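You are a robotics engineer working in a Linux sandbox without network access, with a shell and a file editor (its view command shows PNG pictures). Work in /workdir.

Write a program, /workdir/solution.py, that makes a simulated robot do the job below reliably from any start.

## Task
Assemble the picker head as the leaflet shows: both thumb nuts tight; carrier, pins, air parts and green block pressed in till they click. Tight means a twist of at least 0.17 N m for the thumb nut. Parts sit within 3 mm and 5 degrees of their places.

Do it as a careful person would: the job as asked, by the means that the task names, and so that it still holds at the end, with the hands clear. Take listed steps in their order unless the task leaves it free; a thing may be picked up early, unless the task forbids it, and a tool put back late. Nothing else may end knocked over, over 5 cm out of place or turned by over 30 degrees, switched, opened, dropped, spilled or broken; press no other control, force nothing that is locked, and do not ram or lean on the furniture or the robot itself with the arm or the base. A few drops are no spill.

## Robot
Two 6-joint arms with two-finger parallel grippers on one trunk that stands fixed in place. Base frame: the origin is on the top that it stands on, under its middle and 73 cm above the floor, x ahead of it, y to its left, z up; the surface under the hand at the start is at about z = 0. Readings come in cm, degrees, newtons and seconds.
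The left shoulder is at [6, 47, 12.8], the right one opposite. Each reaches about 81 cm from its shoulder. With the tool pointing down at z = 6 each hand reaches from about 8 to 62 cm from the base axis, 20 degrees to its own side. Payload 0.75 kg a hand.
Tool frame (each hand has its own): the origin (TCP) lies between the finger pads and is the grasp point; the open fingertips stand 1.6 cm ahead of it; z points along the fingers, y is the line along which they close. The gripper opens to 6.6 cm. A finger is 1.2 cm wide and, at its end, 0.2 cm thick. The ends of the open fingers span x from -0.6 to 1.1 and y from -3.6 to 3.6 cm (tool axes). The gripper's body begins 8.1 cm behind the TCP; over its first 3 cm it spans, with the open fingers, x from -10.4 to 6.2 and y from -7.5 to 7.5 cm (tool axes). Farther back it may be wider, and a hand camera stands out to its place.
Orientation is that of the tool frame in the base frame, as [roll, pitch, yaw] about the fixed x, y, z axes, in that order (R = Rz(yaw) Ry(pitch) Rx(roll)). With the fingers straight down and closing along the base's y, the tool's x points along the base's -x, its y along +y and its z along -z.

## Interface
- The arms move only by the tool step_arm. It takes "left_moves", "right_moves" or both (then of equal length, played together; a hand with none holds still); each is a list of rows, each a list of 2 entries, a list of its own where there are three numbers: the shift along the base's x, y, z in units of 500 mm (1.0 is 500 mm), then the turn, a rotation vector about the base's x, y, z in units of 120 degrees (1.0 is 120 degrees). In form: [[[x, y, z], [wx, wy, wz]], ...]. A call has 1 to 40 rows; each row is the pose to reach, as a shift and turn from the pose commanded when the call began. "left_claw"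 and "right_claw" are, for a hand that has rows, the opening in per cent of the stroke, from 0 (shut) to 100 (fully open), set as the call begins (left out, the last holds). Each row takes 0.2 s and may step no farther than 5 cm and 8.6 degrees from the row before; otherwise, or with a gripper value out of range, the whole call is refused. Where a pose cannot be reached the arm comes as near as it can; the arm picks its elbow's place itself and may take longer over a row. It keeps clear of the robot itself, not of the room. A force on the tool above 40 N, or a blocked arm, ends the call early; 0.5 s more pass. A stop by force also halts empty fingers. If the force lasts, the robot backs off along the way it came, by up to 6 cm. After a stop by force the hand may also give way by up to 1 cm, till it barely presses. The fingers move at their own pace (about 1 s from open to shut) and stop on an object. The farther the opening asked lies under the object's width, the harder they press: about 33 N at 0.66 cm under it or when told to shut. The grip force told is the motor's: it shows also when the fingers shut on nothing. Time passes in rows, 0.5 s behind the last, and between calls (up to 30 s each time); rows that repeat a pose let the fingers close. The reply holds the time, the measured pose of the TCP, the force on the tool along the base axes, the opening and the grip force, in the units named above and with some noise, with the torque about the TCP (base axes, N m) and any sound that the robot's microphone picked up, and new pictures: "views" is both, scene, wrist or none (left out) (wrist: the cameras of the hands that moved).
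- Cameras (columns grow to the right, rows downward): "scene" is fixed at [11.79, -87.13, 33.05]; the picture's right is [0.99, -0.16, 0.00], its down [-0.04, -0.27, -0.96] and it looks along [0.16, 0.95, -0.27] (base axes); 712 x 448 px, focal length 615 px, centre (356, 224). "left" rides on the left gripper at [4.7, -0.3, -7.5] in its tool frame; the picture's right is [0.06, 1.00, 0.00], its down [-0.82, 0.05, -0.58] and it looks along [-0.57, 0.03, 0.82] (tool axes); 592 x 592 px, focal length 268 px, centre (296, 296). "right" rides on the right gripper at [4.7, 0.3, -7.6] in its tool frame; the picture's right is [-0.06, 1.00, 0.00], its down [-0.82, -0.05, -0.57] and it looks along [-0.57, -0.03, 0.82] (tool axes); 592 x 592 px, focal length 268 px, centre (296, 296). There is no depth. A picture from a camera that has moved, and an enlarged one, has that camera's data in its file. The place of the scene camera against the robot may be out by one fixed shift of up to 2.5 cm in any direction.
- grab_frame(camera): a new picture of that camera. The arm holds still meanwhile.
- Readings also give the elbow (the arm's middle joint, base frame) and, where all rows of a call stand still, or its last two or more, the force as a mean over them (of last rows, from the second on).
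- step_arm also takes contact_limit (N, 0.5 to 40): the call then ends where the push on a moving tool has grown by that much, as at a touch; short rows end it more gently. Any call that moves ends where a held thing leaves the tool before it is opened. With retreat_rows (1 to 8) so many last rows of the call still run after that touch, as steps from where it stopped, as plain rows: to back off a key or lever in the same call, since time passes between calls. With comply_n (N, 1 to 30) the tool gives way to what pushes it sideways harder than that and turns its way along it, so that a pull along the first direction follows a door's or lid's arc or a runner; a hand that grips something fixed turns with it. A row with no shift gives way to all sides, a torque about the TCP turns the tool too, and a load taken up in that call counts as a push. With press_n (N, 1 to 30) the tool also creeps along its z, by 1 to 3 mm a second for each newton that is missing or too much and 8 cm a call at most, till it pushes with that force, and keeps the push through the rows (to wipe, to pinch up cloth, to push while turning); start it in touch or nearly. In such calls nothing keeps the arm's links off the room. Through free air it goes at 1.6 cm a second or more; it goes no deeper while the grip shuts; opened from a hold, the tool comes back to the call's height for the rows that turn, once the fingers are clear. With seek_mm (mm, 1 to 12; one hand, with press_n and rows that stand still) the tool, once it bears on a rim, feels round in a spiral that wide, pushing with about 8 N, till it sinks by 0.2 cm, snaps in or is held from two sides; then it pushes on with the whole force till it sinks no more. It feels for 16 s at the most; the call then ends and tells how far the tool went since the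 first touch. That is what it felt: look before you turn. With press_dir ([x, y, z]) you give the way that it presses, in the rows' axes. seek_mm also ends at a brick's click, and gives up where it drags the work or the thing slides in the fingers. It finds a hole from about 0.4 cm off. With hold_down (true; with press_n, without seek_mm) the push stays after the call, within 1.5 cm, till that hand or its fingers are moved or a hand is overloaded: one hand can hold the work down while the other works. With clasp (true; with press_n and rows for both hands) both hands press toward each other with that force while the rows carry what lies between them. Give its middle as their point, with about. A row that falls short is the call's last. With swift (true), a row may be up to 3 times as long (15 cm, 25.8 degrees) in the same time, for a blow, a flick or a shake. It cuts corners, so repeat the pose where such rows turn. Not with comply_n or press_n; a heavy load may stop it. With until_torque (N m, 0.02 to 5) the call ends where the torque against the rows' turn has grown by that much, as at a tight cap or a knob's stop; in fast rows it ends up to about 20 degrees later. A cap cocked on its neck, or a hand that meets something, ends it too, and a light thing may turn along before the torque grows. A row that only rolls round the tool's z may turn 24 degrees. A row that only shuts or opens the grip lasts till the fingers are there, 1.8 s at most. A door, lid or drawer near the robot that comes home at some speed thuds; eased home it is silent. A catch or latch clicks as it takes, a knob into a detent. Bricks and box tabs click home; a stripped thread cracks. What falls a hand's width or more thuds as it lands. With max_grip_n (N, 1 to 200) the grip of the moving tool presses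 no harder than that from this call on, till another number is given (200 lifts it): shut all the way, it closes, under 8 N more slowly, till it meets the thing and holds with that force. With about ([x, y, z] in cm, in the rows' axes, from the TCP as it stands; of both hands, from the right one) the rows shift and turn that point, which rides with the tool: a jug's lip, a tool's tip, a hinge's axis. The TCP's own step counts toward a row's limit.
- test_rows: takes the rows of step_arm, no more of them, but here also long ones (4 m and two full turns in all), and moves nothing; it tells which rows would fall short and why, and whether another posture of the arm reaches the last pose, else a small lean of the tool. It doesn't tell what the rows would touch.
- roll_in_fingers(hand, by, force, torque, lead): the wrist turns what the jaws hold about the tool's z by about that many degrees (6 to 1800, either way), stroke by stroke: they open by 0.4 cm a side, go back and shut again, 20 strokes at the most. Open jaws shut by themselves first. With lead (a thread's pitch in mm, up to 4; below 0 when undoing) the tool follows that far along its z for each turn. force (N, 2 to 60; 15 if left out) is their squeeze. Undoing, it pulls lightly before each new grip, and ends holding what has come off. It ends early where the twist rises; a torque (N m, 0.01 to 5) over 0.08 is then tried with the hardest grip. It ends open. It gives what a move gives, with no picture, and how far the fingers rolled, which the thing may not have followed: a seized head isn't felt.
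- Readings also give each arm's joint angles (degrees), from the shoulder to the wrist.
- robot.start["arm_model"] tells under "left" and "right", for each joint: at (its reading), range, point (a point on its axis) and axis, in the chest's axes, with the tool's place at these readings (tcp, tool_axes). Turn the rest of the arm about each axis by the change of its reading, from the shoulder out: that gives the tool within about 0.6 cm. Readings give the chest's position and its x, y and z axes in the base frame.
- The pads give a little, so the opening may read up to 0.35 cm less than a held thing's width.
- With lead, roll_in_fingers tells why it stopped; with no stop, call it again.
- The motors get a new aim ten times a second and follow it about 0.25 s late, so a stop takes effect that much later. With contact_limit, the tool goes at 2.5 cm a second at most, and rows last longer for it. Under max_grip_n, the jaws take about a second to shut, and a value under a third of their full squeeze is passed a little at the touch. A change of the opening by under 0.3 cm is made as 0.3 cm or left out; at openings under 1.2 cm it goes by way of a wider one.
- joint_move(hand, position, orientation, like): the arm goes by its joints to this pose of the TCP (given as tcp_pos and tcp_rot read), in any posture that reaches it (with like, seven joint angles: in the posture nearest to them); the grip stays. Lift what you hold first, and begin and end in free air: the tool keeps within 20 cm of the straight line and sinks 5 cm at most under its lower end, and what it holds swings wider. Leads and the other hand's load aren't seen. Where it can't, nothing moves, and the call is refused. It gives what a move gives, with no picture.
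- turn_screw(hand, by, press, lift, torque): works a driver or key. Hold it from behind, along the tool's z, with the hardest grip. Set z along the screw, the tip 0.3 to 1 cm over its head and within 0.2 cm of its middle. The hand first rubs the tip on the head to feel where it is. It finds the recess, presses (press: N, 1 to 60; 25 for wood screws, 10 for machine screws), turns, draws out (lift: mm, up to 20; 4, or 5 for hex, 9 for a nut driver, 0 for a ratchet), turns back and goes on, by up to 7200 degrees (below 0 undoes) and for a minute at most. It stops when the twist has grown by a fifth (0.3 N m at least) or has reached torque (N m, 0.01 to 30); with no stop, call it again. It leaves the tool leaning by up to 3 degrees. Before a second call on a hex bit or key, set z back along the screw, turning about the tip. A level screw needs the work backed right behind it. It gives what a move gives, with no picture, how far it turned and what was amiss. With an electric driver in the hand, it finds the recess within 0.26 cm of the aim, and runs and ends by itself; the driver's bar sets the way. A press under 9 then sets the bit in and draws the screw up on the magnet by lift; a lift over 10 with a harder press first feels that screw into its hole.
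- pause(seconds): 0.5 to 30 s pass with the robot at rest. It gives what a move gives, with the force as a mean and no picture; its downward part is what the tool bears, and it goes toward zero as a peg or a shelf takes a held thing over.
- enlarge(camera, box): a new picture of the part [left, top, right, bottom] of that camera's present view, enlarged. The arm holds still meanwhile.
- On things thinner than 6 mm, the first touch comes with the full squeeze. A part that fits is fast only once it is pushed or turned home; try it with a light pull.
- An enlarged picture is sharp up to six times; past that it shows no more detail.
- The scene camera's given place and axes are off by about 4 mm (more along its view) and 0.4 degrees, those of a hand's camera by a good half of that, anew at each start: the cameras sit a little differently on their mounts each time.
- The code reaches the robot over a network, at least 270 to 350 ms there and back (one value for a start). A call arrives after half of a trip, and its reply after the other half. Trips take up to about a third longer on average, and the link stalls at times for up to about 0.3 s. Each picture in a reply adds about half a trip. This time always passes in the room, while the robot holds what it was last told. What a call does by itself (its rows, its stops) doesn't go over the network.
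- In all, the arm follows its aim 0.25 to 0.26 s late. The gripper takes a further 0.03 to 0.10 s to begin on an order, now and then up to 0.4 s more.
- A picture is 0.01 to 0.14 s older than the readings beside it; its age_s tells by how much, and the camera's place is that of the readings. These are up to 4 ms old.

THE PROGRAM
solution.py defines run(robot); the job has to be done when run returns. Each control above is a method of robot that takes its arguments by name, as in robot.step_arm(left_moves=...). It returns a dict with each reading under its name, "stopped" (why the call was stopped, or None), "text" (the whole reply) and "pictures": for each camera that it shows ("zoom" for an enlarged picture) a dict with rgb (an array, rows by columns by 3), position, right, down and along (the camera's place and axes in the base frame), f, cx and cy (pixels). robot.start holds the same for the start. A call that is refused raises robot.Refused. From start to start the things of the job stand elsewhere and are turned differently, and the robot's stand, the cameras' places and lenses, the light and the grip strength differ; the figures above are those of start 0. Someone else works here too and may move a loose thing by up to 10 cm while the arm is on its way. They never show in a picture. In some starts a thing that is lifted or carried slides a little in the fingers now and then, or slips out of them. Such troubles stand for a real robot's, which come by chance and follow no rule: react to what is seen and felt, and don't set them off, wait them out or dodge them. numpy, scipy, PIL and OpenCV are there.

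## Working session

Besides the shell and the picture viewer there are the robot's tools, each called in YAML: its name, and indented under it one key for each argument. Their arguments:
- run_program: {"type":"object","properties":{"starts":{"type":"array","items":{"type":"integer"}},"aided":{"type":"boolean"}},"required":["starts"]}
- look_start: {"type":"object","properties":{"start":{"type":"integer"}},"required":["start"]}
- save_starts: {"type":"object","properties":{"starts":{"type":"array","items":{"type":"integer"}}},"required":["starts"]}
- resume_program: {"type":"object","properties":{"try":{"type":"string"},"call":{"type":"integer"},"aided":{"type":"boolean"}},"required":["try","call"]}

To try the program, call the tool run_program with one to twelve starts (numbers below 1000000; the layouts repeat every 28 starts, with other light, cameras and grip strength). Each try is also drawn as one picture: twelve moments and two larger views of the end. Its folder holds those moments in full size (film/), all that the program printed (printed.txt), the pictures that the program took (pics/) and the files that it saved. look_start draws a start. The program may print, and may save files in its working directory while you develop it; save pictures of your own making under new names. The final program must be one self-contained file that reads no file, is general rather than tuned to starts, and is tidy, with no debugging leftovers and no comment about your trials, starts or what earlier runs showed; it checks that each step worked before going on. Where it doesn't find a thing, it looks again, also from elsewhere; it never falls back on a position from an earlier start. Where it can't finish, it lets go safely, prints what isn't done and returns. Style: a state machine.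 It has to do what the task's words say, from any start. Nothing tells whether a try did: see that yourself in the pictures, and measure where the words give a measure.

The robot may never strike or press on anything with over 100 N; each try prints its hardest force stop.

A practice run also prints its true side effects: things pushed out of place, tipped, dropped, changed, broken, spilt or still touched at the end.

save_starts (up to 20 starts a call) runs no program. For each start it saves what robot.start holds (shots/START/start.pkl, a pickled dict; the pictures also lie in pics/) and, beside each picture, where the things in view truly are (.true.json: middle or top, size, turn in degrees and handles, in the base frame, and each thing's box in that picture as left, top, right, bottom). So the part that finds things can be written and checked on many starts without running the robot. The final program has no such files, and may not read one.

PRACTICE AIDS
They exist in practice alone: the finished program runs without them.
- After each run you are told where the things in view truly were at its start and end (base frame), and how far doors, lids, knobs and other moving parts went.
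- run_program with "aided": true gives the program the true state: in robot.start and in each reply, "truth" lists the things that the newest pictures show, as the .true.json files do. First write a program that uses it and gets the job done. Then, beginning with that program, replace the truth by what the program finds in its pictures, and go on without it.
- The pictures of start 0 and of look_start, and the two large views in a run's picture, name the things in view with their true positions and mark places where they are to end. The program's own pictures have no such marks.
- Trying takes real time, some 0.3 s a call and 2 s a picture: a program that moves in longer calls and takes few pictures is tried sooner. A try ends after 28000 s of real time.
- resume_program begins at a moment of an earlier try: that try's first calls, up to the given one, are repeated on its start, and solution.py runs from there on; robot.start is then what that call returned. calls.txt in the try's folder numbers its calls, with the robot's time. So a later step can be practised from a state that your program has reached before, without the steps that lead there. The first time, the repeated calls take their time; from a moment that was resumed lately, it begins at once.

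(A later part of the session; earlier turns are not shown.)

```bash
cd /workdir && sed -n 1,330p src/h_job.py
```

```text
# ----------------------------------------------------------------------------
# The job, as a state machine.
# ----------------------------------------------------------------------------

PITCH, NUT_OPENING = 0.1, 3.4
PATIENCE = 12
SURVEY = [np.array([x, y, 1.0]) for k, y in enumerate((22, 4, -13, -29)) for x in (9, -3, -15, -26)[::1 if k % 2 else -1]]


def nudge(attempt):
    """A small level shift of the aim: none for the first two attempts, then a new direction for each."""
    return 0.16 * turn(EZ, 115 * attempt) @ EX * (attempt > 1)


class Seat:
    """Where a part belongs: its foot's place on the bench, or on the part in another seat, its host.

    entry: how far over its seat the part first meets a hole or stud; drop: how far over it the part is let go;
    tilt: a lean of the tool (degrees) that makes mounting it awkward; fastening: None, "click" or "screw".
    """

    def __init__(self, kind, x, y, foot, entry, drop=0.0, tilt=45, fastening=None, host=None):
        self.kind, self.place, self.host = kind, pose((x, y, foot + kind.height / 2)), host
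        self.entry, self.drop, self.tilt, self.fastening = entry, drop, tilt, fastening
        self.part = None

    @property
    def pose(self):
        if self.host is None:
            return self.place
        return nearest_twin(self.host.kind, self.host.part.pose, self.host.pose) @ inv(self.host.pose) @ self.place

    def mouth(self):
        return self.pose[:3, 3] + EZ * (self.entry - self.kind.height / 2)

    def miss(self, t):
        """How far a part at pose t is from this seat, as a twist."""
        return twist_between(nearest_twin(self.kind, self.pose, t), t)

    def takes(self, t, slack):
        """Whether a part at pose t is in this seat, with the tolerances scaled by slack."""
        miss = self.miss(t)
        return norm(miss[:3]) < 0.3 * slack and math.degrees(norm(miss[3:])) < 5 * slack

    def has_entered(self, t):
        miss = self.miss(t)
        return norm(miss[:2]) < 0.4 and miss[2] < self.entry and math.degrees(norm(miss[3:])) < 10


def leaflet_seats():
    """The seats, in the leaflet's order."""
    seats = [Seat(SILENCER, PORT[0], -PORT[1], FLANGE_TOP - 0.92, 0.92, fastening="click"),
             Seat(FITTING, *PORT, FLANGE_TOP - 0.92, 0.92, fastening="click"),
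             Seat(TERMINAL, POCKET[0], -POCKET[1], FLANGE_TOP - 0.95, 0.95, fastening="click"),
             Seat(READER, *POCKET, FLANGE_TOP - 1.2, 1.2),
             Seat(INSULATOR, 0, 0, FLANGE_TOP, 7.5, 0.5, 25),
             Seat(CYLINDER, 0, 0, 3.4, 6.7, 0, 25),
             Seat(SPRING, 0, 0, 4.2, 3.8, 2.85),
             Seat(PISTON, 0, 0, 6.4, 1.6),
             Seat(END_PLATE, 0, 0, 8.0, 3.8, 0.4, 25)]
    seats += [Seat(NUT, 0, side * STUD_Y, 8.8, 1.3, 0.6, 12, "screw") for side in (-1, 1)]
    seats.append(Seat(CARRIER, 0, 0, 10.95, 0.85, 0, 25, "click"))
    return seats + [Seat(PIN, x * PIN_SPACING, y * PIN_SPACING, 12.38, 0.88, 0, 40, "click", seats[-1])
                    for x, y in ((1, 1), (-1, 1), (1, -1), (-1, -1))]


class Job:
    """Each state is a method that returns the next state. A state that cannot go on raises Trouble."""

    def __init__(self, robot):
        self.world, self.seats = World(robot), leaflet_seats()
        self.arm = self.in_hand = self.taken_at = None
        self.take_up(None)

    def take_up(self, seat):
        """Starts afresh on a seat."""
        self.seat, self.part, self.leg, self.fast = seat, None, None, False
        self.banned, self.failures, self.set_downs, self.looks, self.blocks, self.tamps = [], 0, 0, 0, 0, 0

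    def run(self, state):
        while state:
            try:
                state = state()
            except Exception as trouble:
                if state in (self.approach, self.grasp):
                    self.banned.append((self.leg.arm.hand, self.leg.pick))
                elif state in (self.carry, self.set_down, self.align, self.insert, self.press):
                    self.banned.append((self.leg.arm.hand, self.leg.place))
                state = self.failed(trouble, self.recover if self.seat else state)

    def failed(self, reason, then):
        """Counts a failure. Gives the state that tries again, for as long as that is worth while."""
        print(f"{self.seat.kind.name if self.seat else 'bench'}: {reason}")
        self.failures += 1
        if self.failures <= PATIENCE:
            return then
        return self.give_up if self.failures <= PATIENCE + 3 else self.report

    # Moves and looks that the states share

    def travel(self, arm, target):
        """Takes an arm to a pose by a clear path, after parking the other one."""
        if self.arm not in (None, arm):
            self.park(self.arm)
        self.arm = arm
        goal = arm.posture(target)
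        held = self.part if self.in_hand is not None else None
        path = None if goal is None else clear_path(self.world, arm, goal, held, self.in_hand)
        if path is None:
            raise Trouble("no clear path")
        unhindered(arm.follow(path))

    def park(self, arm):
        self.travel(arm, arm.stand @ pose((26, 47 * arm.side, 22), tool_down(0)))
        self.arm = None

    def go_and_see(self, point, distance, arms=None, avoid=(), slant=15):
        """Takes a camera to where it sees a point. Tells whether there is such a place."""
        options = viewpoints(self.world, arms or self.world.free_arms(), point, distance, avoid, slant)
        for arm, tool in itertools.islice(options, 8):
            if clear_path(self.world, arm, arm.posture(tool)):
                self.travel(arm, tool)
                return True
        return False

    def scan(self, points):
        """Whole views of the bench round these points."""
        return [self.world.look(self.arm, point)[0] for point in points if self.go_and_see(point, 24)]

    def recognised(self, part):
        """Corrects a part's pose by a close look from where the hand is. Tells whether the part is there."""
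        world, guess, leniency = self.world, part.pose, 0.02 * min(self.failures, 4)
        new = world.look(self.arm, guess[:3, 3], 2 * part.kind.radius + 4)[-1:]
        if part.racked:
            return agreement(world, part, new) > RACKED - leniency
        for views in [part.views[-1:] + new] * bool(part.views) + [new]:
            part.put(recognise(world, part.kind, views, guess, 1.5, [part]))
            if agreement(world, part, new) > THERE - leniency:
                part.views = views
                return True
        part.put(guess)
        return False

    def examined(self, part, slant=25):
        """Looks at a part from a new side. Tells whether it is there."""
        point = part.pose[:3, 3]
        avoid = [unit(point - view.pose[:3, 3]) for view in part.views[-1:]]
        return self.go_and_see(point, 17, avoid=avoid, slant=slant) and self.recognised(part)

    def candidates(self):
        """The parts that may go into the present seat."""
        if self.part:
            return [self.part]
        return [part for part in self.world.parts if part.kind is self.seat.kind and not part.mounted]

    # Getting to know the bench

    def start(self):
        """Finds the bench."""
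        left, right = self.world.arms
        self.park(left)
        for yaws in ((-6, 0, 6), range(0, 360, 6)):
            for x, y, yaw in ((28, -8, 20), (26, -14, 45), (24, -5, 0), (32, -10, 30)):
                self.travel(right, pose((x, y, 26), tool_down(yaw)))
                if self.world.find_bench(right, yaws):
                    return self.calibrate
        self.failures += PATIENCE // 2
        raise Trouble("the flange is not to be seen")

    def calibrate(self):
        """Shows each camera its own fingers and the bench."""
        for arm in self.world.arms[::-1]:
            point = np.array([-6, 8 * arm.side, 1])
            for distance, opening in ((24, 2.0), (20, STROKE)):
                if not self.go_and_see(point, distance, [arm], [arm.camera()[:3, :3] @ SIGHT]):
                    raise Trouble("a hand does not reach it")
                arm.grip(opening)
                self.world.calibrate_mount(arm)
                self.world.look(arm, point)
        return self.survey

    def survey(self):
        """Looks all over the bench for the leaflet and the parts."""
        world, views = self.world, self.scan(SURVEY)
        world.find_leaflet(views)
        world.parts = []
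        world.parts += racked_pins(world, views)
        doubtful = find_parts(world, [seat.kind for seat in self.seats if seat.kind is not PIN], views)
        for part in sorted(doubtful, key=lambda part: part.pose[1, 3]):
            if not any(self.examined(part, slant) for slant in (25, 45)):
                world.parts.remove(part)
        return self.choose

    def choose(self):
        """Takes up the next seat that is empty."""
        self.take_up(next((seat for seat in self.seats if seat.part is None), None))
        if self.seat is None:
            return self.finish
        return self.steady if self.candidates() else self.search

    def search(self):
        """Looks for a part round where it was last seen, then all over the bench, then among those of its colour."""
        world, views = self.world, []
        last = self.part.pose[:3, 3] * (1, 1, 0) if self.part else np.zeros(3)
        known = world.parts = [part for part in world.parts if part is not self.part]
        points = sorted(SURVEY, key=lambda point: norm(point - last))
        for batch in ([last + EZ * (world.floor(last[None])[0] + 1)], points[:4], points[4:], []):
            views += self.scan(batch)
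            if not batch:
                world.parts = [part for part in known if part.mounted or part.kind.hue != self.seat.kind.hue]
            part = self.pick_out(views)
            world.parts = known
            if part:
                world.parts = [other for other in known if other.mounted or not other.overlaps(part)] + [part]
                self.part, self.looks = part, 0
                return self.steady
            self.free_helper()
        self.failures += PATIENCE // 3
        raise Trouble("it is not to be found")

    def pick_out(self, views):
        """An unknown part for the present seat that the views show and a close look bears out, or None."""
        world, kind = self.world, self.seat.kind
        found = [(1.0, pin) for pin in racked_pins(world, views)] if kind is PIN else []
        found += Sightings(world, kind, views, bench_tiles(world, views)).best(4)
        return next((part for score, part in found if score > THERE - 0.08 and self.examined(part)), None)

    # Steadying the carrier, which would tip on its rod under the push on a pin

    def steady(self):
        """For a pin, has the hand that is farther from it hold the carrier."""
        if self.seat.host:
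            place = self.candidates()[0].pose[:3, 3]
            self.hold_level(max(self.world.arms, key=lambda arm: norm(arm.base()[:3, 3] - place)), self.seat.host)
        return self.plan

    def hold_level(self, arm, seat):
        """Takes hold of the carrier and turns it level and square."""
        world, part = self.world, seat.part
        if world.helper is not arm:
            self.free_helper()
            self.travel(arm, steadying_grip(world, arm, part) @ pose(-BACK_OFF * EZ))
            arm.grip(6.2)
            refit(world, part, world.look(arm, part.pose[:3, 3], 8))
            tool = steadying_grip(world, arm, part)
            arm.settle(tool @ pose(-2.5 * EZ), 0.2, 0.2)
            arm.settle(tool, 0.12, 0.15)
            arm.grip(0, 3)
            world.helper, self.arm = arm, None
            if abs(arm.opening - 4.3) > 0.5:
                self.free_helper()
                raise Trouble("the fingers missed the carrier")
        world.helper_solids = []
        for _ in range(4):
            refit(world, part, world.look(arm, part.pose[:3, 3], 8))
            miss = seat.miss(part.pose) * (1, 1, 0, 1, 1, 1)
            if norm(miss[:3]) < 0.15 and math.degrees(norm(miss[3:])) < 1.5:
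                break
            before = arm.tool()
            arm.slide(twisted(before, -miss, part.pose[:3, 3]))
            part.put(arm.tool() @ inv(before) @ part.pose)
        world.helper_solids = hand_solids(arm.tool(), arm.opening)

    def free_helper(self):
        """Lets go of the carrier, if a hand holds it, and sees how it stands then."""
        world, arm, part = self.world, self.world.helper, self.seats[-1].host.part
        if arm:
            if self.arm:
                self.park(self.arm)
            world.helper, world.helper_solids, self.arm = None, [], arm
            arm.relax()
            arm.grip(6.0, 2)
            arm.slide(arm.tool() @ pose(-BACK_OFF * EZ))
            refit(world, part, world.look(arm, part.pose[:3, 3], 8))

    # Taking a part to its seat

    def plan(self):
        """Chooses the part, the arm and the grip. They stand once a look from that grip's side has borne them out."""
        holder = self.arm if self.in_hand is not None else None
        legs = [Planner(self.world, part, self.seat, 2.0 + self.set_downs, self.banned, holder).first_leg()
                for part in self.candidates()]
        if not any(legs):
            if holder:
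                return self.lay_aside
            raise Trouble("no grip takes it to its seat")
        self.leg = min(filter(None, legs), key=lambda leg: leg.cost)
        self.part = self.leg.part
        if holder:
            return self.carry
        if self.looks and self.arm is self.leg.arm:
            change = twist_between(self.arm.tool(), lifted(self.leg.pick, HOVER))
            if (norm(change[:3]) < 2.5 and norm(change[3:]) < 0.35) or self.looks > 3:
                return self.grasp
        return self.approach

    def approach(self):
        """Hovers over the part and looks at it closely."""
        self.travel(self.leg.arm, lifted(self.leg.pick, HOVER))
        self.looks += 1
        return self.plan if self.recognised(self.part) else self.failed("it is not where it was", self.search)

    def grasp(self):
        leg, arm, part = self.leg, self.arm, self.part
        if self.looks > 3:
            self.travel(arm, lifted(leg.pick, HOVER))
        arm.grip(leg.opening)
        arm.settle(lifted(leg.pick, 2.0), 0.15, 0.5)
        arm.settle(lifted(leg.pick, 0.7), 0.15, 0.3, 2)
        arm.settle(leg.pick, 0.15, 0.12, 3)
        arm.grip(0, 3)
        part.views, self.looks, arm.clicked = [], 0, False
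        if not self.grips_part():
            raise Trouble("the fingers missed it")
        self.taken_at, self.in_hand = arm.tool(), squeezed(part.kind, inv(arm.tool()) @ part.pose)
        arm.weight, part.racked = part.kind.weight, False
        self.lift_clear()
        return self.carry

    def grips_part(self):
        return abs(self.arm.opening - self.leg.width + 0.1) < 0.4

    def miss(self):
        """How far the held part is from its seat, as a twist."""
        return self.seat.miss(self.arm.tool() @ self.in_hand)

    def lift_clear(self):
        """Lifts the held part off the bench, or out of its seat."""
        miss = self.miss()
```

```bash
cd /workdir && sed -n 330,640p src/h_job.py
```

```text
        miss = self.miss()
        height = self.seat.entry + 1.5 - miss[2] if norm(miss[:2]) < 1.5 else 6.5 - (self.arm.tool() @ self.in_hand)[2, 3]
        if height > 0.3:
            self.arm.rise(height)

    def tool_for(self, end, height=0.0):
        """The tool's pose that holds the part this far over a pose."""
        return lifted(nearest_twin(self.part.kind, end, self.leg.place @ self.in_hand), height) @ inv(self.in_hand)

    def look_at_held(self, point):
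        """Sees how the part sits in the fingers, and where the hand is against a point."""
        world, arm, part = self.world, self.arm, self.part
        part.put(arm.tool() @ self.in_hand)
        views = world.look(arm, (point + part.pose[:3, 3]) / 2, 2 * part.kind.radius + 4)
        if not self.grips_part():
            raise Trouble("it has slipped out")
        _, self.in_hand = fit_held(arm, part.kind, self.in_hand, views[-1:], world.solids([part]))
        part.put(arm.tool() @ self.in_hand)
        if self.seat.host and norm(point - self.seat.mouth()) < 3:
            refit(world, self.seat.host.part, views, spread((0.1, 0.1, 0.03), (0.3, 0.3, 0.5)))

    def carry(self):
        arm, seat = self.arm, self.seat
        if not self.leg.final:
            self.travel(arm, lifted(self.leg.place, 3))
            return self.set_down
        over = self.tool_for(seat.pose, seat.entry + 1.2)
        stage = raised(arm, over, over[2, 3] + 1.6)
        self.travel(arm, arm.tool(stage[0]) if stage else over)
        self.look_at_held(seat.mouth())
        return self.align

    def set_down(self):
        """Lays the part on a free spot, to take it by another grip."""
        arm, kind, leg = self.arm, self.part.kind, self.leg
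        self.look_at_held(leg.end[:3, 3])
        planned = leg.place @ self.in_hand
        up = max((sign * up for up in kind.rests for sign in ((1,) if abs(up[2]) > 0.9 else (1, -1))),
                 key=lambda v: planned[2, :3] @ v)
        if kind.flips and planned[2, 2] < -0.5:
            up = -EZ
        elif not kind.fold and abs(leg.end[2, 2]) < 0.5:
            up = unit(planned[2, :3] * (1, 1, 0))
        end = pose(leg.end[:3, 3], swing(planned[:3, :3] @ up, EZ) @ planned[:3, :3])
        self.lay_down(self.world.lowered(kind, end) @ inv(self.in_hand))
        return self.steady if self.set_downs < 6 else self.failed("it is laid down too often", self.steady)

    def lay_aside(self):
        self.put_away()
        return self.failed("it had to be laid aside", self.search)

    def put_away(self):
        """Lays the part on a free spot just as it hangs in the fingers, or else back where it was taken."""
        world, arm, part = self.world, self.arm, self.part
        axes, spots = (arm.tool() @ self.in_hand)[:3, :3], free_spots(world, part)
        ends = [pose(spot, turn(EZ, yaw) @ axes) for yaw in (0, 30, -30, 60, -60, 90, -90) for spot in spots]
        for end in ends + [self.taken_at @ self.in_hand]:
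            tool = world.lowered(part.kind, end) @ inv(self.in_hand)
            tool = lifted(tool, max(-world.hand_room(tool, arm.opening, [part]), 0))
            if strain(arm.postures([tool, lifted(tool, 3)])).sum() < 8 and tool[2, 3] < 9:
                self.travel(arm, lifted(tool, 3))
                return self.lay_down(tool)
        raise Trouble("there is no place to lay it")

    def lay_down(self, tool):
        self.arm.settle(lifted(tool, 0.8), 0.3, 0.3, 2)
        self.arm.settle(lifted(tool, -0.05), 0.3, 0.1, 2)
        self.set_downs += 1
        self.let_go()

    def let_go(self):
        arm, part = self.arm, self.part
        if self.in_hand is not None:
            part.put(arm.tool() @ self.in_hand)
        self.in_hand, arm.weight, self.looks = None, 0.0, 0
        arm.relax(5 * arm.clicked)
        arm.grip(min(arm.opening + 0.8, STROKE), 2)
        if self.world.hand_room(arm.tool(), arm.opening) < 2:
            arm.rise(HOVER)

    # Mounting it

    def align(self):
        """Holds the part just over its seat, till another look no longer changes the aim."""
        seat = self.seat
        for _ in range(3):
            before = self.tool_for(seat.pose)
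            if self.world.hand_room(lifted(before, seat.drop), self.arm.opening, [self.part]) < -0.6:
                raise Trouble("the hand has no room at the seat")
            self.arm.settle(lifted(before, seat.entry + 0.8), 0.2, 0.3, 2)
            self.look_at_held(seat.mouth())
            change = twist_between(before, self.tool_for(seat.pose))
            if norm(change[:3]) < 0.15 and norm(change[3:]) < 0.03:
                break
        return self.insert

    def insert(self):
        """Brings the part into its hole or onto its studs, each time a little differently, and lowers it."""
        seat, arm = self.seat, self.arm
        home, self.blocks = shifted(self.tool_for(seat.pose), nudge(self.blocks)), self.blocks + 1
        arm.settle(lifted(home, seat.entry + 0.35), 0.08, 0.2, 5)
        arm.slide(lifted(home, seat.entry - 0.5), 0.4, free=False)
        if seat.fastening == "click":
            return self.press
        for height in np.arange(seat.entry - 0.6, seat.drop + 0.5, -1.7):
            self.lower_to(height)
            if seat.entry > 3 and height > seat.entry - 3:
                self.look_at_held(seat.mouth())
                if math.degrees(norm(self.miss()[3:])) > 8:
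                    raise Trouble("it has caught on a stud")
        self.lower_to(seat.drop - 0.1)
        return self.screw if seat.fastening == "screw" else self.release

    def lower_to(self, height):
        """Lowers the held part to this height over its seat. Where it sticks it is eased back and brought on again."""
        arm = self.arm
        for attempt in range(4):
            target = shifted(self.tool_for(self.seat.pose, height), 0.7 * nudge(attempt))
            if attempt:
                arm.slide(lifted(target, self.miss()[2] + 0.3 - height), 0.6, free=False)
            arm.slide(target, 0.6, free=False)
            if self.miss()[2] > height + 0.4:
                unhindered(arm.push(apply(arm.tool(), self.in_hand[:3, 3]), 5, target))
            if self.miss()[2] < height + 0.5:
                return
        raise Trouble("it does not go in")

    def push_home(self, lowest, over):
        """Pushes harder and harder, till the part clicks or the tool has sunk to the height lowest."""
        arm = self.arm
        for force in range(4, 44, 4):
            if arm.clicked or arm.force[2] > 32 or arm.tool()[2, 3] < lowest:
                break
            if arm.push(self.seat.pose[:3, 3], force, over)["stopped"]:
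                break
        arm.relax(5)

    def press(self):
        seat, home = self.seat, self.tool_for(self.seat.pose)
        self.push_home(home[2, 3] - 0.4, home if seat.kind in (CARRIER, PIN) else None)
        if not self.arm.clicked:
            self.look_at_held(seat.mouth())
            if self.miss()[2] > seat.entry - 0.2 or seat.kind is PIN:
                raise Trouble("it does not click")
        return self.release

    def tamp(self):
        """Presses the part home with the tips of the shut fingers."""
        top = apply(self.part.pose, EZ * self.part.kind.height / 2)
        arm, tool = upright_pose(self.world, self.part, top, 0.0, 0.5)
        self.travel(arm, lifted(tool, 2))
        arm.grip(0)
        self.world.look(arm, self.part.pose[:3, 3], 8)
        arm.settle(lifted(tool, 0.35), 0.08, 0.2, 5)
        arm.clicked, self.tamps = False, self.tamps + 1
        arm.slide(lifted(tool, -0.05), 0.3, free=False)
        self.push_home(tool[2, 3] - self.seat.entry - 0.3, tool)
        arm.rise(HOVER)
        self.fast = arm.clicked
        return self.verify

    def screw(self):
        """Runs the nut down stroke by stroke, till its twist rises."""
        arm, seat = self.leg.arm, self.seat
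        stroke, height = screw_stroke(arm, seat.pose), seat.drop
        if self.in_hand is None:
            self.travel(arm, lifted(stroke[0], 3))
            arm.grip(NUT_OPENING)
            self.world.look(arm, seat.mouth(), 6)
            arm.settle(lifted(stroke[0], 2), 0.15, 0.3)
        self.in_hand = None
        self.part.put(seat.pose)
        for _ in range(int(9 * 360 / (6 * len(stroke)))):
            self.regrip_nut(lifted(stroke, height))
            sunk = height - PITCH * np.arange(len(stroke)) * 6 / 360
            reply = arm.follow(arm.postures(lifted(stroke, sunk))[1:], free=False, until_torque=0.12)
            height = max(sunk[-1], 0.1)
            if (reply["stopped"] or arm.twist() > 0.17) and self.tighten(lifted(stroke, 0.1)):
                self.fast = True
                return self.release
        self.failures += 2
        raise Trouble("it does not get tight")

    def regrip_nut(self, stroke):
        """Opens, turns back to the start of the stroke and shuts on the nut."""
        arm = self.arm
        arm.grip(NUT_OPENING)
        path = arm.postures(stroke)
        arm.follow(path[np.abs(path - arm.q).max(1).argmin()::-1])
        arm.settle(stroke[0], 0.13, 0.25, 3)
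        arm.grip(0)
        if not self.grips_part():
            raise Trouble("it has come off its stud")

    def tighten(self, stroke):
        """Turns the nut on in small steps. Tells whether its twist has come well over what is asked."""
        arm, twists = self.arm, [0, 0]
        self.regrip_nut(stroke)
        for step in range(1, 15):
            q = arm.posture(blend(stroke[0], stroke[10], step / 15))
            arm.play([arm.aim_for(q, np.r_[np.zeros(5), 1])] * 2)
            twists.append(arm.twist())
            if np.mean(twists[-2:]) > 0.3 or (step > 3 and twists[-1] < 0.12) or arm.opening < 2.1:
                break
        return np.mean(sorted(twists)[-2:]) > 0.25

    def release(self):
        self.let_go()
        self.fast |= self.arm.clicked and self.seat.fastening == "click"
        return self.verify

    def verify(self):
        """Looks whether the part is in its seat, from a second side if the first look leaves doubt."""
        world, part, seat, views = self.world, self.part, self.seat, []
        if part.kind is SPRING:
            return self.verify_spring
        top = apply(seat.pose, EZ * part.kind.height / 2)
        for _ in range(2):
            views += world.look(self.arm, seat.pose[:3, 3], 2 * part.kind.radius + 3)[-1:]
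            score, t = fit_seated(world, part, seat, views)
            placed = score > SEATED and seat.takes(t, 1 + 0.1 * self.failures)
            if (placed and (self.fast or not seat.fastening)) or (self.fast and seat.fastening == "click"):
                return self.accept(t if placed and part.kind is CARRIER else seat.pose)
            if len(views) > 1 or not self.go_and_see(top, 15, avoid=[unit(top - views[0].pose[:3, 3])], slant=35):
                break
        if score < SEATED:
            return self.failed("it is not in its seat", self.search)
        part.put(t)
        part.views, self.fast = views, False
        if seat.fastening == "screw" and seat.has_entered(t):
            return self.failed("it is not down", self.screw)
        if seat.fastening == "click" and seat.has_entered(t) and part.kind is not PIN and self.tamps < 2:
            return self.tamp
        self.tamps = 0
        return self.failed("it sits badly", self.steady)

    def verify_spring(self):
        """Looks from several sides whether the spring's red shows in the bore, and nowhere beside it."""
        mouth, sights, inside, outside = self.seat.mouth(), [], 0.0, 0.0
        while len(sights) < 2 + (inside < 0.05):
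            if sights and not self.go_and_see(mouth, 15, avoid=sights, slant=30):
                break
            view = self.world.look(self.arm, mouth, 8)[-1]
            sights.append(unit(mouth - view.pose[:3, 3]))
            inside = max(inside, redness(view, mouth, np.arange(0.2, BORE, 0.1)))
            outside = max(outside, redness(view, mouth, np.arange(0.2, 1.1, 0.1) + BORE))
        if inside > 0.05 and outside < 0.02:
            return self.accept(self.seat.pose)
        return self.failed("it is not down in the bore", self.pull_out if inside > 0.25 else self.search)

    def pull_out(self):
        """Takes a spring that is cocked in the bore's mouth and lays it aside."""
        self.part.put(lifted(self.seat.pose, self.seat.drop))
        arm, tool = upright_pose(self.world, self.part, self.seat.mouth() + 0.3 * EZ, 4.8, 0.1)
        self.leg = Leg(self.part, arm, tool, 4.8, 2.5, tool, self.part.pose, False, 0.0)
        self.travel(arm, lifted(tool, HOVER))
        self.grasp()
        return self.lay_aside

    def accept(self, t):
        """Notes that the part is mounted, at pose t."""
        self.part.put(nearest_twin(self.part.kind, t, self.part.pose))
        self.seat.part = self.part
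        self.world.mount(self.part)
        return self.choose

    # When things go wrong, and the end

    def recover(self):
        """Gets clear of whatever went wrong and takes the step up again from what is seen then."""
        if self.in_hand is not None and self.grips_part():
            self.arm.relax()
            self.lift_clear()
            self.look_at_held(apply(self.arm.tool(), FINGERTIP + 3 * EZ))
            return self.plan
        if self.arm:
            self.let_go()
        if self.arm and self.part and norm(self.seat.miss(self.part.pose)[:2]) < 3:
            return self.verify
        return self.search

    def give_up(self):
        """Lays down what the hand holds."""
        if self.in_hand is not None and self.grips_part():
            self.put_away()
        elif self.arm:
            self.let_go()
        return self.finish

    def finish(self):
        """Leaves the carrier level and square, and the hands clear."""
        world, seat, arm = self.world, self.seats[-1].host, self.world.helper
        for _ in range(3 if arm else 0):
            self.hold_level(arm, seat)
            self.free_helper()
            if seat.takes(seat.part.pose, 0.6):
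                break
        if self.arm:
            self.park(self.arm)
        return self.report

    def report(self):
        undone = [seat.kind.name for seat in self.seats if not (seat.part and (seat.host or seat.takes(seat.part.pose, 1)))]
        print("Not mounted: " + ", ".join(undone) if undone else "The picker head is assembled.")


def run(robot):
    job = Job(robot)
    job.run(job.start)
```

```bash
cd /workdir && ls; ls runs 2>/dev/null | tail -15; cat dev/sum.sh; cat dev/dbg.py | head -150
```

```text
dbg
dev
log.txt
pics
runs
shots
solution.py
src
start0
t.py
044_start6
044_start7
044_start8
044_start9
045_start11
045_start12
045_start13
045_start14
045_start15
045_start16
045_start17
045_start3
045_start4
045_start7
045_start9
#!/bin/bash
# usage: sum.sh run-number
for d in /workdir/runs/$1_*; do echo "== $(basename $d) $(grep CHOOSE $d/log.txt | tail -1 | sed -E 's/ +/ /g')"; grep -E "FAILED|END |Error|POP" $d/log.txt | sed -E "s/ +/ /g; s/\[ /[/g; s/ \]/]/g; s/Trouble//; s/; the commanded pose is now the measured one//; s/piston.*carrier/carrier/" | cut -c1-${2:-200}; done
import pickle,os,time,io,sys,traceback
np.set_printoptions(precision=2,suppress=True,linewidth=170)
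NAMES={'air fitting':FITTING,'air silencer':SILENCER,'terminal block':TERMINAL,'code reader':READER,'insulating plate':INSULATOR,'cylinder block':CYLINDER,'return spring':SPRING,'brass piston':PISTON,'end plate':END_PLATE,'thumb nut':NUT,'pin carrier':CARRIER,'gripper pin':PIN}
class D: last={}; n=0; calls=0; clock=0; job=None; truth={}; verbose=True
def snap(view,items,tag,gamma=0.7):
    im=(255*(view.smooth/64/255.)**gamma).astype(np.uint8)
    cols=[(255,0,255),(0,255,255),(255,255,0),(255,60,60)]
    for k,(sh,t) in enumerate(items):
        for u,v in outline_of(sh,t,view,(),300)[1]:
            cv2.circle(im,(int(round(u*8)),int(round(v*8))),7,cols[k%4],-1,cv2.LINE_8,3)
    cv2.putText(im,'%d %s'%(D.calls,tag),(3,18),0,0.65,(255,0,255),2,cv2.LINE_AA)
    os.makedirs('dbg',exist_ok=True)
    cv2.imwrite('dbg/%04d_%03d_%s.jpg'%(D.calls,D.n,tag.split()[0]),im[...,::-1],[1,88]); D.n+=1
def deg(t): return np.r_[t[:3],np.degrees(t[3:])]
def say(*a):
    with open('log.txt','a') as f: print('%4d %4.0fs'%(D.calls,D.clock),*a,file=f)
def desc(t): return '%s z%s x%s'%(t[:3,3],t[:3,2],t[:3,0])
class Spy:
    def __init__(s,robot): s._r=robot; s.start=robot.start; s.Refused=robot.Refused
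    def __getattr__(s,name):
        def f(**k):
            r=getattr(s._r,name)(**k); D.calls+=1; D.clock=r.get('clock',D.clock); D.last=r
            for t in r.get('truth') or []: D.truth.setdefault(t['name'],[]).append((D.calls,t))
            if 'pop' in r['text']: say('   POP',r['left_wrist_force'],r['right_wrist_force'])
            extra=[l for l in r['text'].split('\n') if not l.startswith(('left','right','chest','clock','truth','picture','stops so far')) and l.strip()]
            if r['stopped'] or (extra and name not in('grab_frame','enlarge')): say('   !',name,r['stopped'],'|',' / '.join(extra)[:400])
            return r
        return f
def _slim(v):
    d=dict(v.__dict__); d['_maps']={}; d.pop('known',0); d['smooth']=cv2.imencode('.png',np.uint8(v.smooth/64+0.5))[1]; return d
def _fat(v,d):
    v.__dict__.update(d)
    v.smooth=np.uint16(64*cv2.GaussianBlur(cv2.imdecode(v.__dict__.pop('rgb'),1).astype(np.float32),(0,0),0.7)) if 'rgb' in d else np.uint16(cv2.imdecode(d['smooth'],1))*64
    v.known=np.zeros(v.smooth.shape[:2],np.uint8)
import fcntl,ctypes,gc,contextlib,resource
@contextlib.contextmanager
def slot():
    while True:
        for k in range(2):
            f=open('/workdir/dev/lock%d'%k,'w')
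            try: fcntl.flock(f,fcntl.LOCK_EX|fcntl.LOCK_NB)
            except OSError: f.close(); continue
            try: yield
            finally: trim(); f.close()
            return
        time.sleep(2)
def trim():
    gc.collect()
    for o in gc.get_objects():
        if type(o) is View: o._maps.clear()
    try: ctypes.CDLL(None).malloc_trim(0)
    except Exception: pass
_fp=find_parts
def find_parts(*a):
    trim()
    with slot(): return _fp(*a)
CLASSES={c.__name__:c for c in list(globals().values()) if isinstance(c,type) and c.__module__==View.__module__}
def _make(name): return CLASSES[name].__new__(CLASSES[name])
class Pk(pickle.Pickler):
    def persistent_id(s,o):
        if isinstance(o,Kind): return ('kind',o.name)
        if isinstance(o,Spy): return ('robot',)
        if isinstance(o,type) and issubclass(o,Exception): return ('robot',)
        if o is _make: return ('make',)
        if o is _fat: return ('fat',)
        if isinstance(o,Shape): return ('shape',[k for k,v in D.job.world.__dict__.items() if v is o][0])
    def reducer_override(s,o):
        if type(o).__name__ in CLASSES and type(o) is CLASSES[type(o).__name__]:
            if isinstance(o,View): return _make,('View',),_slim(o),None,None,_fat
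            return _make,(type(o).__name__,),o.__dict__
        return NotImplemented
def load_job(path,robot=None):
    class Up(pickle.Unpickler):
        def persistent_load(s,p):
            if p[0]=='kind': return [k for k in NAMES.values() if k.name==p[1]][0]
            if p[0]=='shape': return globals()[p[1]+'_shape']()
            return {'robot':robot,'make':_make,'fat':_fat}[p[0]]
    job,state,D.calls=Up(open(path,'rb')).load(); D.job=job
    job.world.__dict__.setdefault('levels',np.array(LEVELS)); job.world.__dict__.setdefault('helper',None); job.world.__dict__.setdefault('helper_solids',[])
    for a in job.world.arms:
        a.__dict__.setdefault('weight',0.0)

    return job,state
def save_job(job,state):
    os.makedirs('st',exist_ok=True); D.job=job
    Pk(open('st/%04d_%s.pkl'%(D.calls,state),'wb'),4).dump((job,state,D.calls))
def wrap(owner,name,after):
    f=getattr(owner,name) if not isinstance(owner,dict) else owner[name]
    def g(*a,**k):
        t=time.process_time(); r=f(*a,**k); after(r,time.process_time()-t,*a,**k); return r
    if isinstance(owner,dict): owner[name]=g
    else: setattr(owner,name,g)
def _rec(r,dt,world,kind,views,guess,radius,*a,**k):
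    if radius>1.2:
        say('  recognise',kind.name,desc(r),near_true(kind,r),'cpu %.1f'%dt)
        snap(views[-1],[(kind.shape,r)],'rec')
def near_true(kind,t):
    n=[k for k,v in NAMES.items() if v is kind][0]; c=t[:3,3]
    ts=sorted(truth(n,D.off),key=lambda t:norm(t[0]-c))
    return ('TRUE-est %s tilt %s yaw %s'%((ts[0][0]-c).round(1),ts[0][1],ts[0][2])) if ts else ''
def _held(r,dt,arm,kind,in_hand,views,*a):
    say('  held %.2f change'%r[0],deg(twist_between(in_hand,r[1])),'cpu %.1f'%dt)
    snap(views[-1],[(kind.shape,arm.tool()@r[1]),(D.job.world.bench,np.eye(4))],'held %.2f'%r[0])
def _leg(r,dt,p):
    if r: say('  leg',p.part.kind.name,r.arm.hand,'cost %.1f final %d'%(r.cost,r.final),'pick',desc(r.pick),'open %.1f'%r.opening,'place',desc(r.place),'cpu %.1f'%dt)
def _slide(r,dt,arm,target,*a,**k):
    if D.verbose: say('   slide',arm.hand[0],target[:3,3],'err',deg(twist_between(target,arm.tool())),'F',arm.force.round(),true_of(D.job) if D.job.in_hand is not None else '')
def _grip(r,dt,arm,*a,**k): say('   grip %.2f -> %.2f'%(a[0],arm.opening),r[arm.hand+'_gripper_force'])
_loc=World.localise
def _localise(s,arm,views,centre,*a):
    t=arm.tool(); f=_loc(s,arm,views,centre,*a)
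    say('   localise %.2f n %d corr'%(f.score,f.count),deg(twist_between(t,arm.tool())))
    if f.score<0.5: snap(views[0],[(s.bench,np.eye(4))],'loc %.2f'%f.score)
    return f
World.localise=_localise
def _seated(r,dt,world,part,seat,views):
    say('  seated %.2f miss'%r[0],deg(seat.miss(r[1])),near_true(part.kind,seat.pose),'cpu %.1f'%dt); snap(views[-1],[(part.kind.shape,r[1])],'seated %.2f'%r[0])
wrap(globals(),'fit_seated',_seated); wrap(globals(),'refit',lambda r,dt,w,p,v,*a:(say('    host %.2f'%r.score,deg(D.job.seats[11].miss(p.pose)),near_true(CARRIER,p.pose)),snap(v[-1],[(p.kind.shape,r.pose)],'host %.2f'%r.score)))
wrap(globals(),'agreement',lambda r,dt,w,p,v: say('    agree %s %.2f'%(p.kind.name,r)))
wrap(Sightings,'best',lambda r,dt,s,n: n>3 and s.kind is not NUT and say('  sightings',s.kind.name,' '.join('%.2f%s'%(s,p.pose[:3,3].round(1)) for s,p in r),'cpu %.0f'%dt))
wrap(globals(),'find_parts',lambda r,dt,w,*a: [say('  found',p.kind.name,'?' if p in r else '',desc(p.pose)) for p in w.parts]+[say('cpu',dt)])
wrap(globals(),'redness',lambda r,dt,v,m,radii: say('    redness %.1f: %.3f'%(radii[0],r),near_true(SPRING,D.job.seat.pose)))
cv2.setNumThreads(1)
wrap(World,'find_leaflet',lambda r,dt,*a: say('  leaflet %.2f'%r.score,r.pose[:3,3]))
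wrap(Job,'failed',lambda r,dt,job,why,then: (say('FAILED',job.failures,repr(why),'->',r.__name__),isinstance(why,Exception) and not isinstance(why,Trouble) and say(''.join(traceback.format_exception(why)[-4:]))))
wrap(globals(),'recognise',_rec); wrap(globals(),'fit_held',_held); wrap(Planner,'first_leg',_leg); wrap(Arm,'slide',_slide); wrap(Arm,'grip',_grip)
class Halt(BaseException): pass
D.steps=0; D.stop=lambda j,s: False
def _hook(name):
    f=getattr(Job,name)
    def g(s):
        say(name.upper(),s.seat.kind.name if s.seat else '',time.strftime('%H:%M') if name=='choose' else '')
        if name in ('choose','steady'): trim()
        if name in SAVE: save_job(s,name)
        D.steps+=1
        if D.steps>1 and D.stop(s,name): save_job(s,name); raise Halt()
        return f(s)
    g.__name__=name; setattr(Job,name,g)
SAVE=('choose','grasp','insert','verify','finish','search','recover')
def hook_states():
    for n in ('start','calibrate','survey','choose','steady','plan','approach','grasp','carry','set_down','align','insert','tamp','press','screw','release','verify','search','recover','finish','lay_aside','give_up','verify_spring','pull_out'):
        if getattr(Job,n,None): _hook(n)
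def resume(robot,path):
    job,state=load_job(path,Spy(robot)); hook_states(); D.off=getattr(job,'off',D.off); job.refused=robot.Refused
    for a in job.world.arms:
        old=a.reading; a.take(robot.start)
        if norm(twist_between(old,a.reading)*(1,1,1,20,20,20))>1: a.aim,a.aim_doubt=a.reading,10
    return job,getattr(job,state)
def run(robot):
    hook_states(); job=D.job=Job(Spy(robot))
```

```bash
cd /workdir && cat src/d_arm.py
```

```text
# ----------------------------------------------------------------------------
# An arm: its kinematics, their calibration against the bench, and its moves.
# ----------------------------------------------------------------------------

UPPER_ARM, ELBOW_BEND, FOREARM, HAND = math.hypot(5.95, 30.0), math.atan2(5.95, 30.0), 30.0, 19.98
LINKS = (((0, 0, 0), EZ), ((0, 0, 0), EY), ((5.95, 0, 30), EY), ((0, 0, 20), EZ), ((0, 0, 10), EY), ((0, 0, HAND), EZ))
LOWEST = np.radians([-170, -100, 18, -165, 4, -170])
HIGHEST = np.radians([170, 68, 173, 165, 122, 170])
STIFFNESS = np.degrees([1.6, 2.07, 3.15, 0.55, 1.2, 0.14])
LOAD_SHARE, LINK_WEIGHT = 0.53, 2.4
REST = 3
LEAST_STEP = np.radians([0.04, 0.06, 0.06, 0.1, 0.08, 0.2])
STROKE = 6.6


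class Trouble(Exception):
    """A step has not worked."""


def unhindered(reply):
    if reply["stopped"]:
        raise Trouble(reply["stopped"])


def forward(q):
    """The tool's pose from the shoulder, and a point and the direction of each joint's axis."""
    p, r, points, axes = np.zeros(3), np.eye(3), [], []
    for angle, (link, axis) in zip(q, LINKS):
        p = p + r @ link
        r = r @ rot(axis * angle)
        points.append(p)
        axes.append(r @ axis)
    return pose(p, r), np.array(points), np.array(axes)


def inverse(t):
    """Joint angles for tool poses from the shoulder, with the wrist bent downward; NaN where out of reach."""
    wrist = t[..., :3, 3] - HAND * t[..., :3, 2]
    level = np.hypot(wrist[..., 0], wrist[..., 1])
    cosine = (level ** 2 + wrist[..., 2] ** 2 - UPPER_ARM ** 2 - FOREARM ** 2) / (2 * UPPER_ARM * FOREARM)
    bend = np.where(np.abs(cosine) < 1, np.arccos(np.clip(cosine, -1, 1)), np.nan)
    waist = np.arctan2(wrist[..., 1], wrist[..., 0])
    lean = np.arctan2(level, wrist[..., 2]) - np.arctan2(FOREARM * np.sin(bend), UPPER_ARM + FOREARM * np.cos(bend))
    c1, s1, c2, s2 = (f(a)[..., None] for a in (waist, lean + bend) for f in (np.cos, np.sin))
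    out = c1 * t[..., 0, :3] + s1 * t[..., 1, :3]
    x, y, z = c2 * out - s2 * t[..., 2, :3], c1 * t[..., 1, :3] - s1 * t[..., 0, :3], s2 * out + c2 * t[..., 2, :3]
    return np.stack([waist, lean - ELBOW_BEND, bend + ELBOW_BEND, np.arctan2(y[..., 2], x[..., 2]),
                     np.arccos(np.clip(z[..., 2], -1, 1)), np.arctan2(z[..., 1], -z[..., 0])], -1)


def about(point, frame, centre):
    """Turns a twist about point, in the axes of frame, into the same twist about centre."""
    return np.block([[frame, skew(point - centre) @ frame], [np.zeros((3, 3)), frame]])


class Arm:
    """Joint angles q are as the motors read them; tool() and camera() are the true poses on the bench."""

    OFFSETS, MOUNT, BASE, DRIFT = slice(0, 6), slice(6, 12), slice(12, 18), slice(18, 24)

    def __init__(self, robot, hand):
        self.robot, self.hand = robot, hand
        self.side = 1 if hand == "left" else -1
        self.shoulder = pose((6.0, 47.0 * self.side, 12.8))
        self.stand = np.eye(4)
        self.state = np.zeros(24)
        self.covariance = block_diag(np.diag(np.radians([1.5, 2, 2, 3, 2, 2]) ** 2), spread(0.25, 0.25),
                                     spread((3, 3, 0.4), (0.3, 0.3, 3)), spread(0.05, 0.12))
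        self.weight, self.clicked = 0.0, False
        self.q = np.zeros(6)
        self.take(robot.start)
        self.aim, self.aim_doubt = self.reading, 10.0
        self.extra_lag = np.zeros((2, 6))
        self.claw = self.opening
        self.given_mount = inv(self.reading) @ View.given_pose(robot.start["pictures"][hand])

    # Readings and calibration

    def take(self, reply):
        """Takes over the readings of a reply."""
        hand = self.hand
        self.reading = pose(reply[hand + "_tcp_pos"],
                            Rotation.from_euler("xyz", reply[hand + "_tcp_rot"], degrees=True).as_matrix())
        told = np.radians(reply[hand + "_joint angles"])[[0, 1, 3, 4, 5, 6]]
        told[[0, 3, 5]] *= -self.side
        before, self.q = self.q, self.angles_at(self.reading, told)
        self.opening = reply[hand + "_opening"]
        self.force = np.array(reply.get(hand + "_mean force") or reply[hand + "_wrist_force"], float)
        self.torque = np.array(reply[hand + "_wrist_torque"], float)
        keep = math.exp(-norm((self.q - before) * (1, 1, 1, 0.5, 0.5, 0.3)) / 0.35)
        self.state[self.DRIFT] *= keep
        self.covariance[self.DRIFT] *= keep
        self.covariance[:, self.DRIFT] *= keep
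        looseness = spread(0.05, 0.12)
        self.covariance[self.DRIFT, self.DRIFT] += (1 - keep ** 2) * looseness + 0.03 * looseness

    def angles_at(self, reading, q):
        """Joint angles near q that give this reading of the tool's pose."""
        for _ in range(2):
            t, points, axes = forward(q)
            jacobian = np.r_[np.cross(axes, t[:3, 3] - points).T / 20, axes.T]
            miss = twist_between(self.shoulder @ t, reading) / (20, 20, 20, 1, 1, 1)
            q = q + np.linalg.solve(jacobian.T @ jacobian + 0.01 * np.eye(6), jacobian.T @ miss)
        return q

    def base(self):
        nominal = self.stand @ self.shoulder
        return twisted(nominal, self.state[self.BASE], nominal[:3, 3])

    def mount(self):
        return twisted(self.given_mount, self.state[self.MOUNT], self.given_mount[:3, 3])

    def tool(self, q=None):
        t = self.base() @ forward((self.q if q is None else q) + self.state[self.OFFSETS])[0]
        return twisted(t, self.state[self.DRIFT], t[:3, 3])

    def camera(self):
        return self.tool() @ self.mount()

    def sensitivity(self, centre):
        """How the camera shifts and turns about centre with each calibrated quantity."""
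        base = self.base()
        t, points, axes = forward(self.q + self.state[self.OFFSETS])
        t, points, axes = base @ t, apply(base, points), axes @ base[:3, :3].T
        return np.c_[np.r_[np.cross(axes, centre - points).T, axes.T],
                     about(apply(t, self.given_mount[:3, 3]), t[:3, :3], centre),
                     about(base[:3, 3], np.eye(3), centre), about(t[:3, 3], np.eye(3), centre)]

    def learn(self, sensitivity, change, information):
        """A Kalman step: a fit with this information has moved the camera by change from where it was expected."""
        link = self.covariance @ sensitivity.T
        expected = sensitivity @ link
        self.state += link @ np.linalg.solve(expected, change)
        self.covariance -= link @ information @ np.linalg.solve(np.eye(6) + expected @ information, link.T)
        self.covariance = (self.covariance + self.covariance.T) / 2

    def postures(self, t):
        """Joint angles that bring the tool to the true poses t, NaN where there are none."""
        t = np.array(t)
        t[..., :3, 3] -= self.state[self.DRIFT][:3]
        t[..., :3, :3] = rot(-self.state[self.DRIFT][3:]) @ t[..., :3, :3]
        q = inverse(inv(self.base()) @ t) - self.state[self.OFFSETS]
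        return np.where(((q > LOWEST) & (q < HIGHEST)).all(-1, keepdims=True), q, np.nan)

    def posture(self, t):
        q = self.postures(t)
        return q if np.isfinite(q).all() else None

    # Moves

    def call(self, name, **arguments):
        reply = getattr(self.robot, name)(**arguments)
        self.take(reply)
        heard = " ".join(line for line in reply["text"].split("\n") if "heard" in line)
        for sound in re.findall("snap|click|pop", heard):
            self.clicked = sound != "pop"
        return reply

    def friction(self, q):
        """How far each joint's aim must lead it to move it backward and forward."""
        lever = UPPER_ARM * math.sin(q[1] + ELBOW_BEND) + FOREARM * math.sin(q[1] + q[2])
        torques = np.array([[-0.23, -0.7 - 0.05 * lever, -1.55, -0.085, -0.31, -0.025],
                            [0.23, 0.37 + 0.027 * lever, 1.35, 0.085, 0.31, 0.025]])
        return torques / STIFFNESS + self.extra_lag

    def lag(self):
        """How far each joint's aim leads it now against its friction, by the force reading."""
        _, points, axes = forward(self.q)
        force = self.force + self.weight * EZ
        return -(axes * (np.cross(points[4] - points, force) / 100 + self.torque)).sum(1) / STIFFNESS

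    def twist(self):
        """The torque that works against a clockwise turn of the tool."""
        return -self.torque @ self.reading[:3, 2]

    def giving(self, q, point=FINGERTIP):
        """How far each joint gives way to a newton that bears down on this point of the tool."""
        t, points, axes = forward(q + self.state[self.OFFSETS])
        return LOAD_SHARE * (axes * np.cross(apply(t, point) - points, -EZ)).sum(1) / 100 / STIFFNESS

    def commanded(self, q, lead):
        """The commanded pose whose joints lead q by this much, once the arm's own weight has had its share."""
        t, points, axes = forward(q)
        for middle, joints in (((points[1] + points[2]) / 2, 2), ((points[2] + points[4]) / 2, 4),
                               (points[4] + 8 * t[:3, 2], 6)):
            torques = (axes * np.cross(middle - points, -EZ)).sum(1) * (np.arange(6) < joints)
            lead = lead - LINK_WEIGHT * torques / 100 / STIFFNESS
        q = q + lead
        q[2] = max(q[2], ELBOW_BEND + 0.06)
        return self.shoulder @ forward(q)[0]

    def find_aim(self, heading):
        """Corrects the record of the commanded pose, once the joints have moved freely this way and come to rest."""
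        lag, limits = self.lag(), self.friction(self.q)
        middle = limits.mean(0)
        faint = np.array([1, 0, 0, 1, 0, 1], bool)
        lag = np.where(faint, np.where(heading != 0, middle, np.clip(lag, *limits)), lag)
        self.extra_lag += 0.4 * np.clip(lag - middle, -0.012, 0.012) * (heading == [[-1], [1]])
        lag -= self.weight * self.giving(self.q)
        gain = self.aim_doubt / (self.aim_doubt + 1)
        self.aim, self.aim_doubt = blend(self.aim, self.commanded(self.q, lag), gain), gain

    def send(self, aims, **options):
        """Plays commanded poses as the rows of one call."""
        rows = [twist_between(self.aim, aim) for aim in aims]
        self.aim_doubt += 0.05 + norm(rows[-1] * (0.03, 0.03, 0.03, 1, 1, 1)) ** 2
        rows = [[(row[:3] / 50).tolist(), (np.degrees(row[3:]) / 120).tolist()] for row in rows]
        reply = self.call("step_arm", **{self.hand + "_moves": rows}, **options)
        self.aim = aims[-1]
        if reply["stopped"] or "press_n" in options:
            self.aim, self.aim_doubt = self.reading, 10.0
        return reply

    def aim_for(self, q, heading, extra=0.0):
        """The commanded pose that brings the joints to q, each turning its way against friction and the load."""
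        low, high = self.friction(q)
        return self.commanded(q, (high + low) / 2 + heading * (high - low) / 2 - self.weight * self.giving(q) + extra)

    def play(self, aims, stride=4.9, **options):
        """Goes through commanded poses, in as many rows and calls as that takes."""
        rows = [self.aim]
        for aim in aims:
            step = twist_between(rows[-1], aim)
            count = math.ceil(max(norm(step[:3]) / stride, math.degrees(norm(step[3:])) / 8.4, 1e-3))
            rows += [blend(rows[-1], aim, (k + 1) / count) for k in range(count)]
        for first in range(1, len(rows), 40):
            reply = self.send(rows[first:first + 40], **options)
            if reply["stopped"]:
                break
        return reply

    def follow(self, path, pace=3.5, free=True, **options):
        """Moves through joint angles. Each joint's aim runs ahead of it by as much as its friction holds it back.

        In free air that lead is taken off at the end, or the joints would creep on.
        """
        aims, q, before = [], self.q, self.q
        for goal in path:
            heading = np.sign(goal - q) * (np.abs(goal - q) > LEAST_STEP)
            q = np.where(heading != 0, goal, q)
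            aims.append(self.aim_for(q, heading))
        aims += aims[-1:] * REST + [self.aim_for(q, np.zeros(6))] * free
        reply = self.play(aims, min(1.35 * pace + 1, 4.9), **options)
        if free and not reply["stopped"]:
            self.find_aim(heading * (np.abs(self.q - before) > np.radians(0.2)))
        return reply

    def push(self, point, force, over=None, sink=0.15):
        """Pushes straight down at a point, leading each joint so that the tool keeps its lean.

        The tool is drawn sideways toward the pose over, if one is given.
        """
        tool = self.tool()
        lower = self.posture(lifted(tool, -sink))
        if lower is None:
            raise Trouble("out of reach")
        heading = np.clip((lower - self.q) / np.abs(lower - self.q).max() * 10, -1, 1)
        lead = force * self.giving(self.q, apply(inv(tool), point))
        if over is not None:
            lead += 1.5 * np.nan_to_num(self.postures(lifted(over, tool[2, 3] - over[2, 3])) - self.q)
        return self.play([self.aim_for(lower, heading, lead)] * 3, 0.8)

    def relax(self, force=0.0):
        """Takes the push off the tool where it stands, all but this much."""
        return self.play([self.aim_for(self.q, np.zeros(6), force * self.giving(self.q))] * 2, 1.5)

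    def line(self, target, pace=3.5):
        """Joint angles along the straight line to a true pose, or None if it leaves the arm's reach."""
        start = self.tool()
        step = twist_between(start, target)
        count = math.ceil(max(norm(step[:3]) / pace, math.degrees(norm(step[3:])) / 6, 1e-3))
        path = [self.q]
        for k in range(count):
            path.append(self.posture(blend(start, target, (k + 1) / count)))
            if path[-1] is None or np.abs(path[-1] - path[-2]).max() > 1.0:
                return None
        return path[1:]

    def slide(self, target, pace=1.0, **options):
        """Moves along a straight line."""
        path = self.line(target, pace)
        if path is None:
            raise Trouble("out of reach")
        unhindered(self.follow(path, pace, **options))

    def settle(self, target, level=0.1, upright=0.2, tries=4):
        """Comes to a pose in free air, within these distances. Where the joints stick, it aims a little past it."""
        past, before = np.zeros(3), np.inf
        for _ in range(tries):
            miss = twist_between(self.tool(), target)
            if norm(miss[:2]) < level and abs(miss[2]) < upright and norm(miss[3:]) < 0.02:
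                return
            stuck = norm(miss[:3] - before) < 0.5 * norm(miss[:3])
            past, before = np.clip(past + 0.6 * miss[:3], -0.25, 0.25) * stuck, miss[:3]
            self.slide(shifted(target, past))

    def rise(self, height):
        """Goes straight up, as far as the arm reaches."""
        for share in (1, 0.7, 0.4, 0.2):
            if self.line(lifted(self.tool(), share * height)):
                return self.slide(lifted(self.tool(), share * height), 1.2)

    def grip(self, opening, rows=1, **options):
        self.claw = opening
        return self.send([self.aim] * rows, **{self.hand + "_claw": float(np.clip(100 * opening / STROKE, 0, 100))},
                         **options)

    # Pictures

    def view(self, picture):
        into_camera = inv(self.mount())
        return View(picture, self.camera(), [s.moved(into_camera) for s in finger_solids(self.opening)])

    def shoot(self):
        return self.view(self.robot.grab_frame(camera=self.hand)["pictures"][self.hand])

    def zoom(self, whole, point, size):
        """An enlarged view, size cm wide, round a point in the whole view."""
        half = np.clip(size / 2 * whole.f / max(apply(inv(whole.pose), point)[2], 3), 50, 250)
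        middle = np.clip(whole.project(point), half, whole.size - half)
        box = [int(v) for v in (*(middle - half), *(middle - half + int(2 * half)))]
        return self.view(self.robot.enlarge(camera=self.hand, box=box)["pictures"]["zoom"])
```

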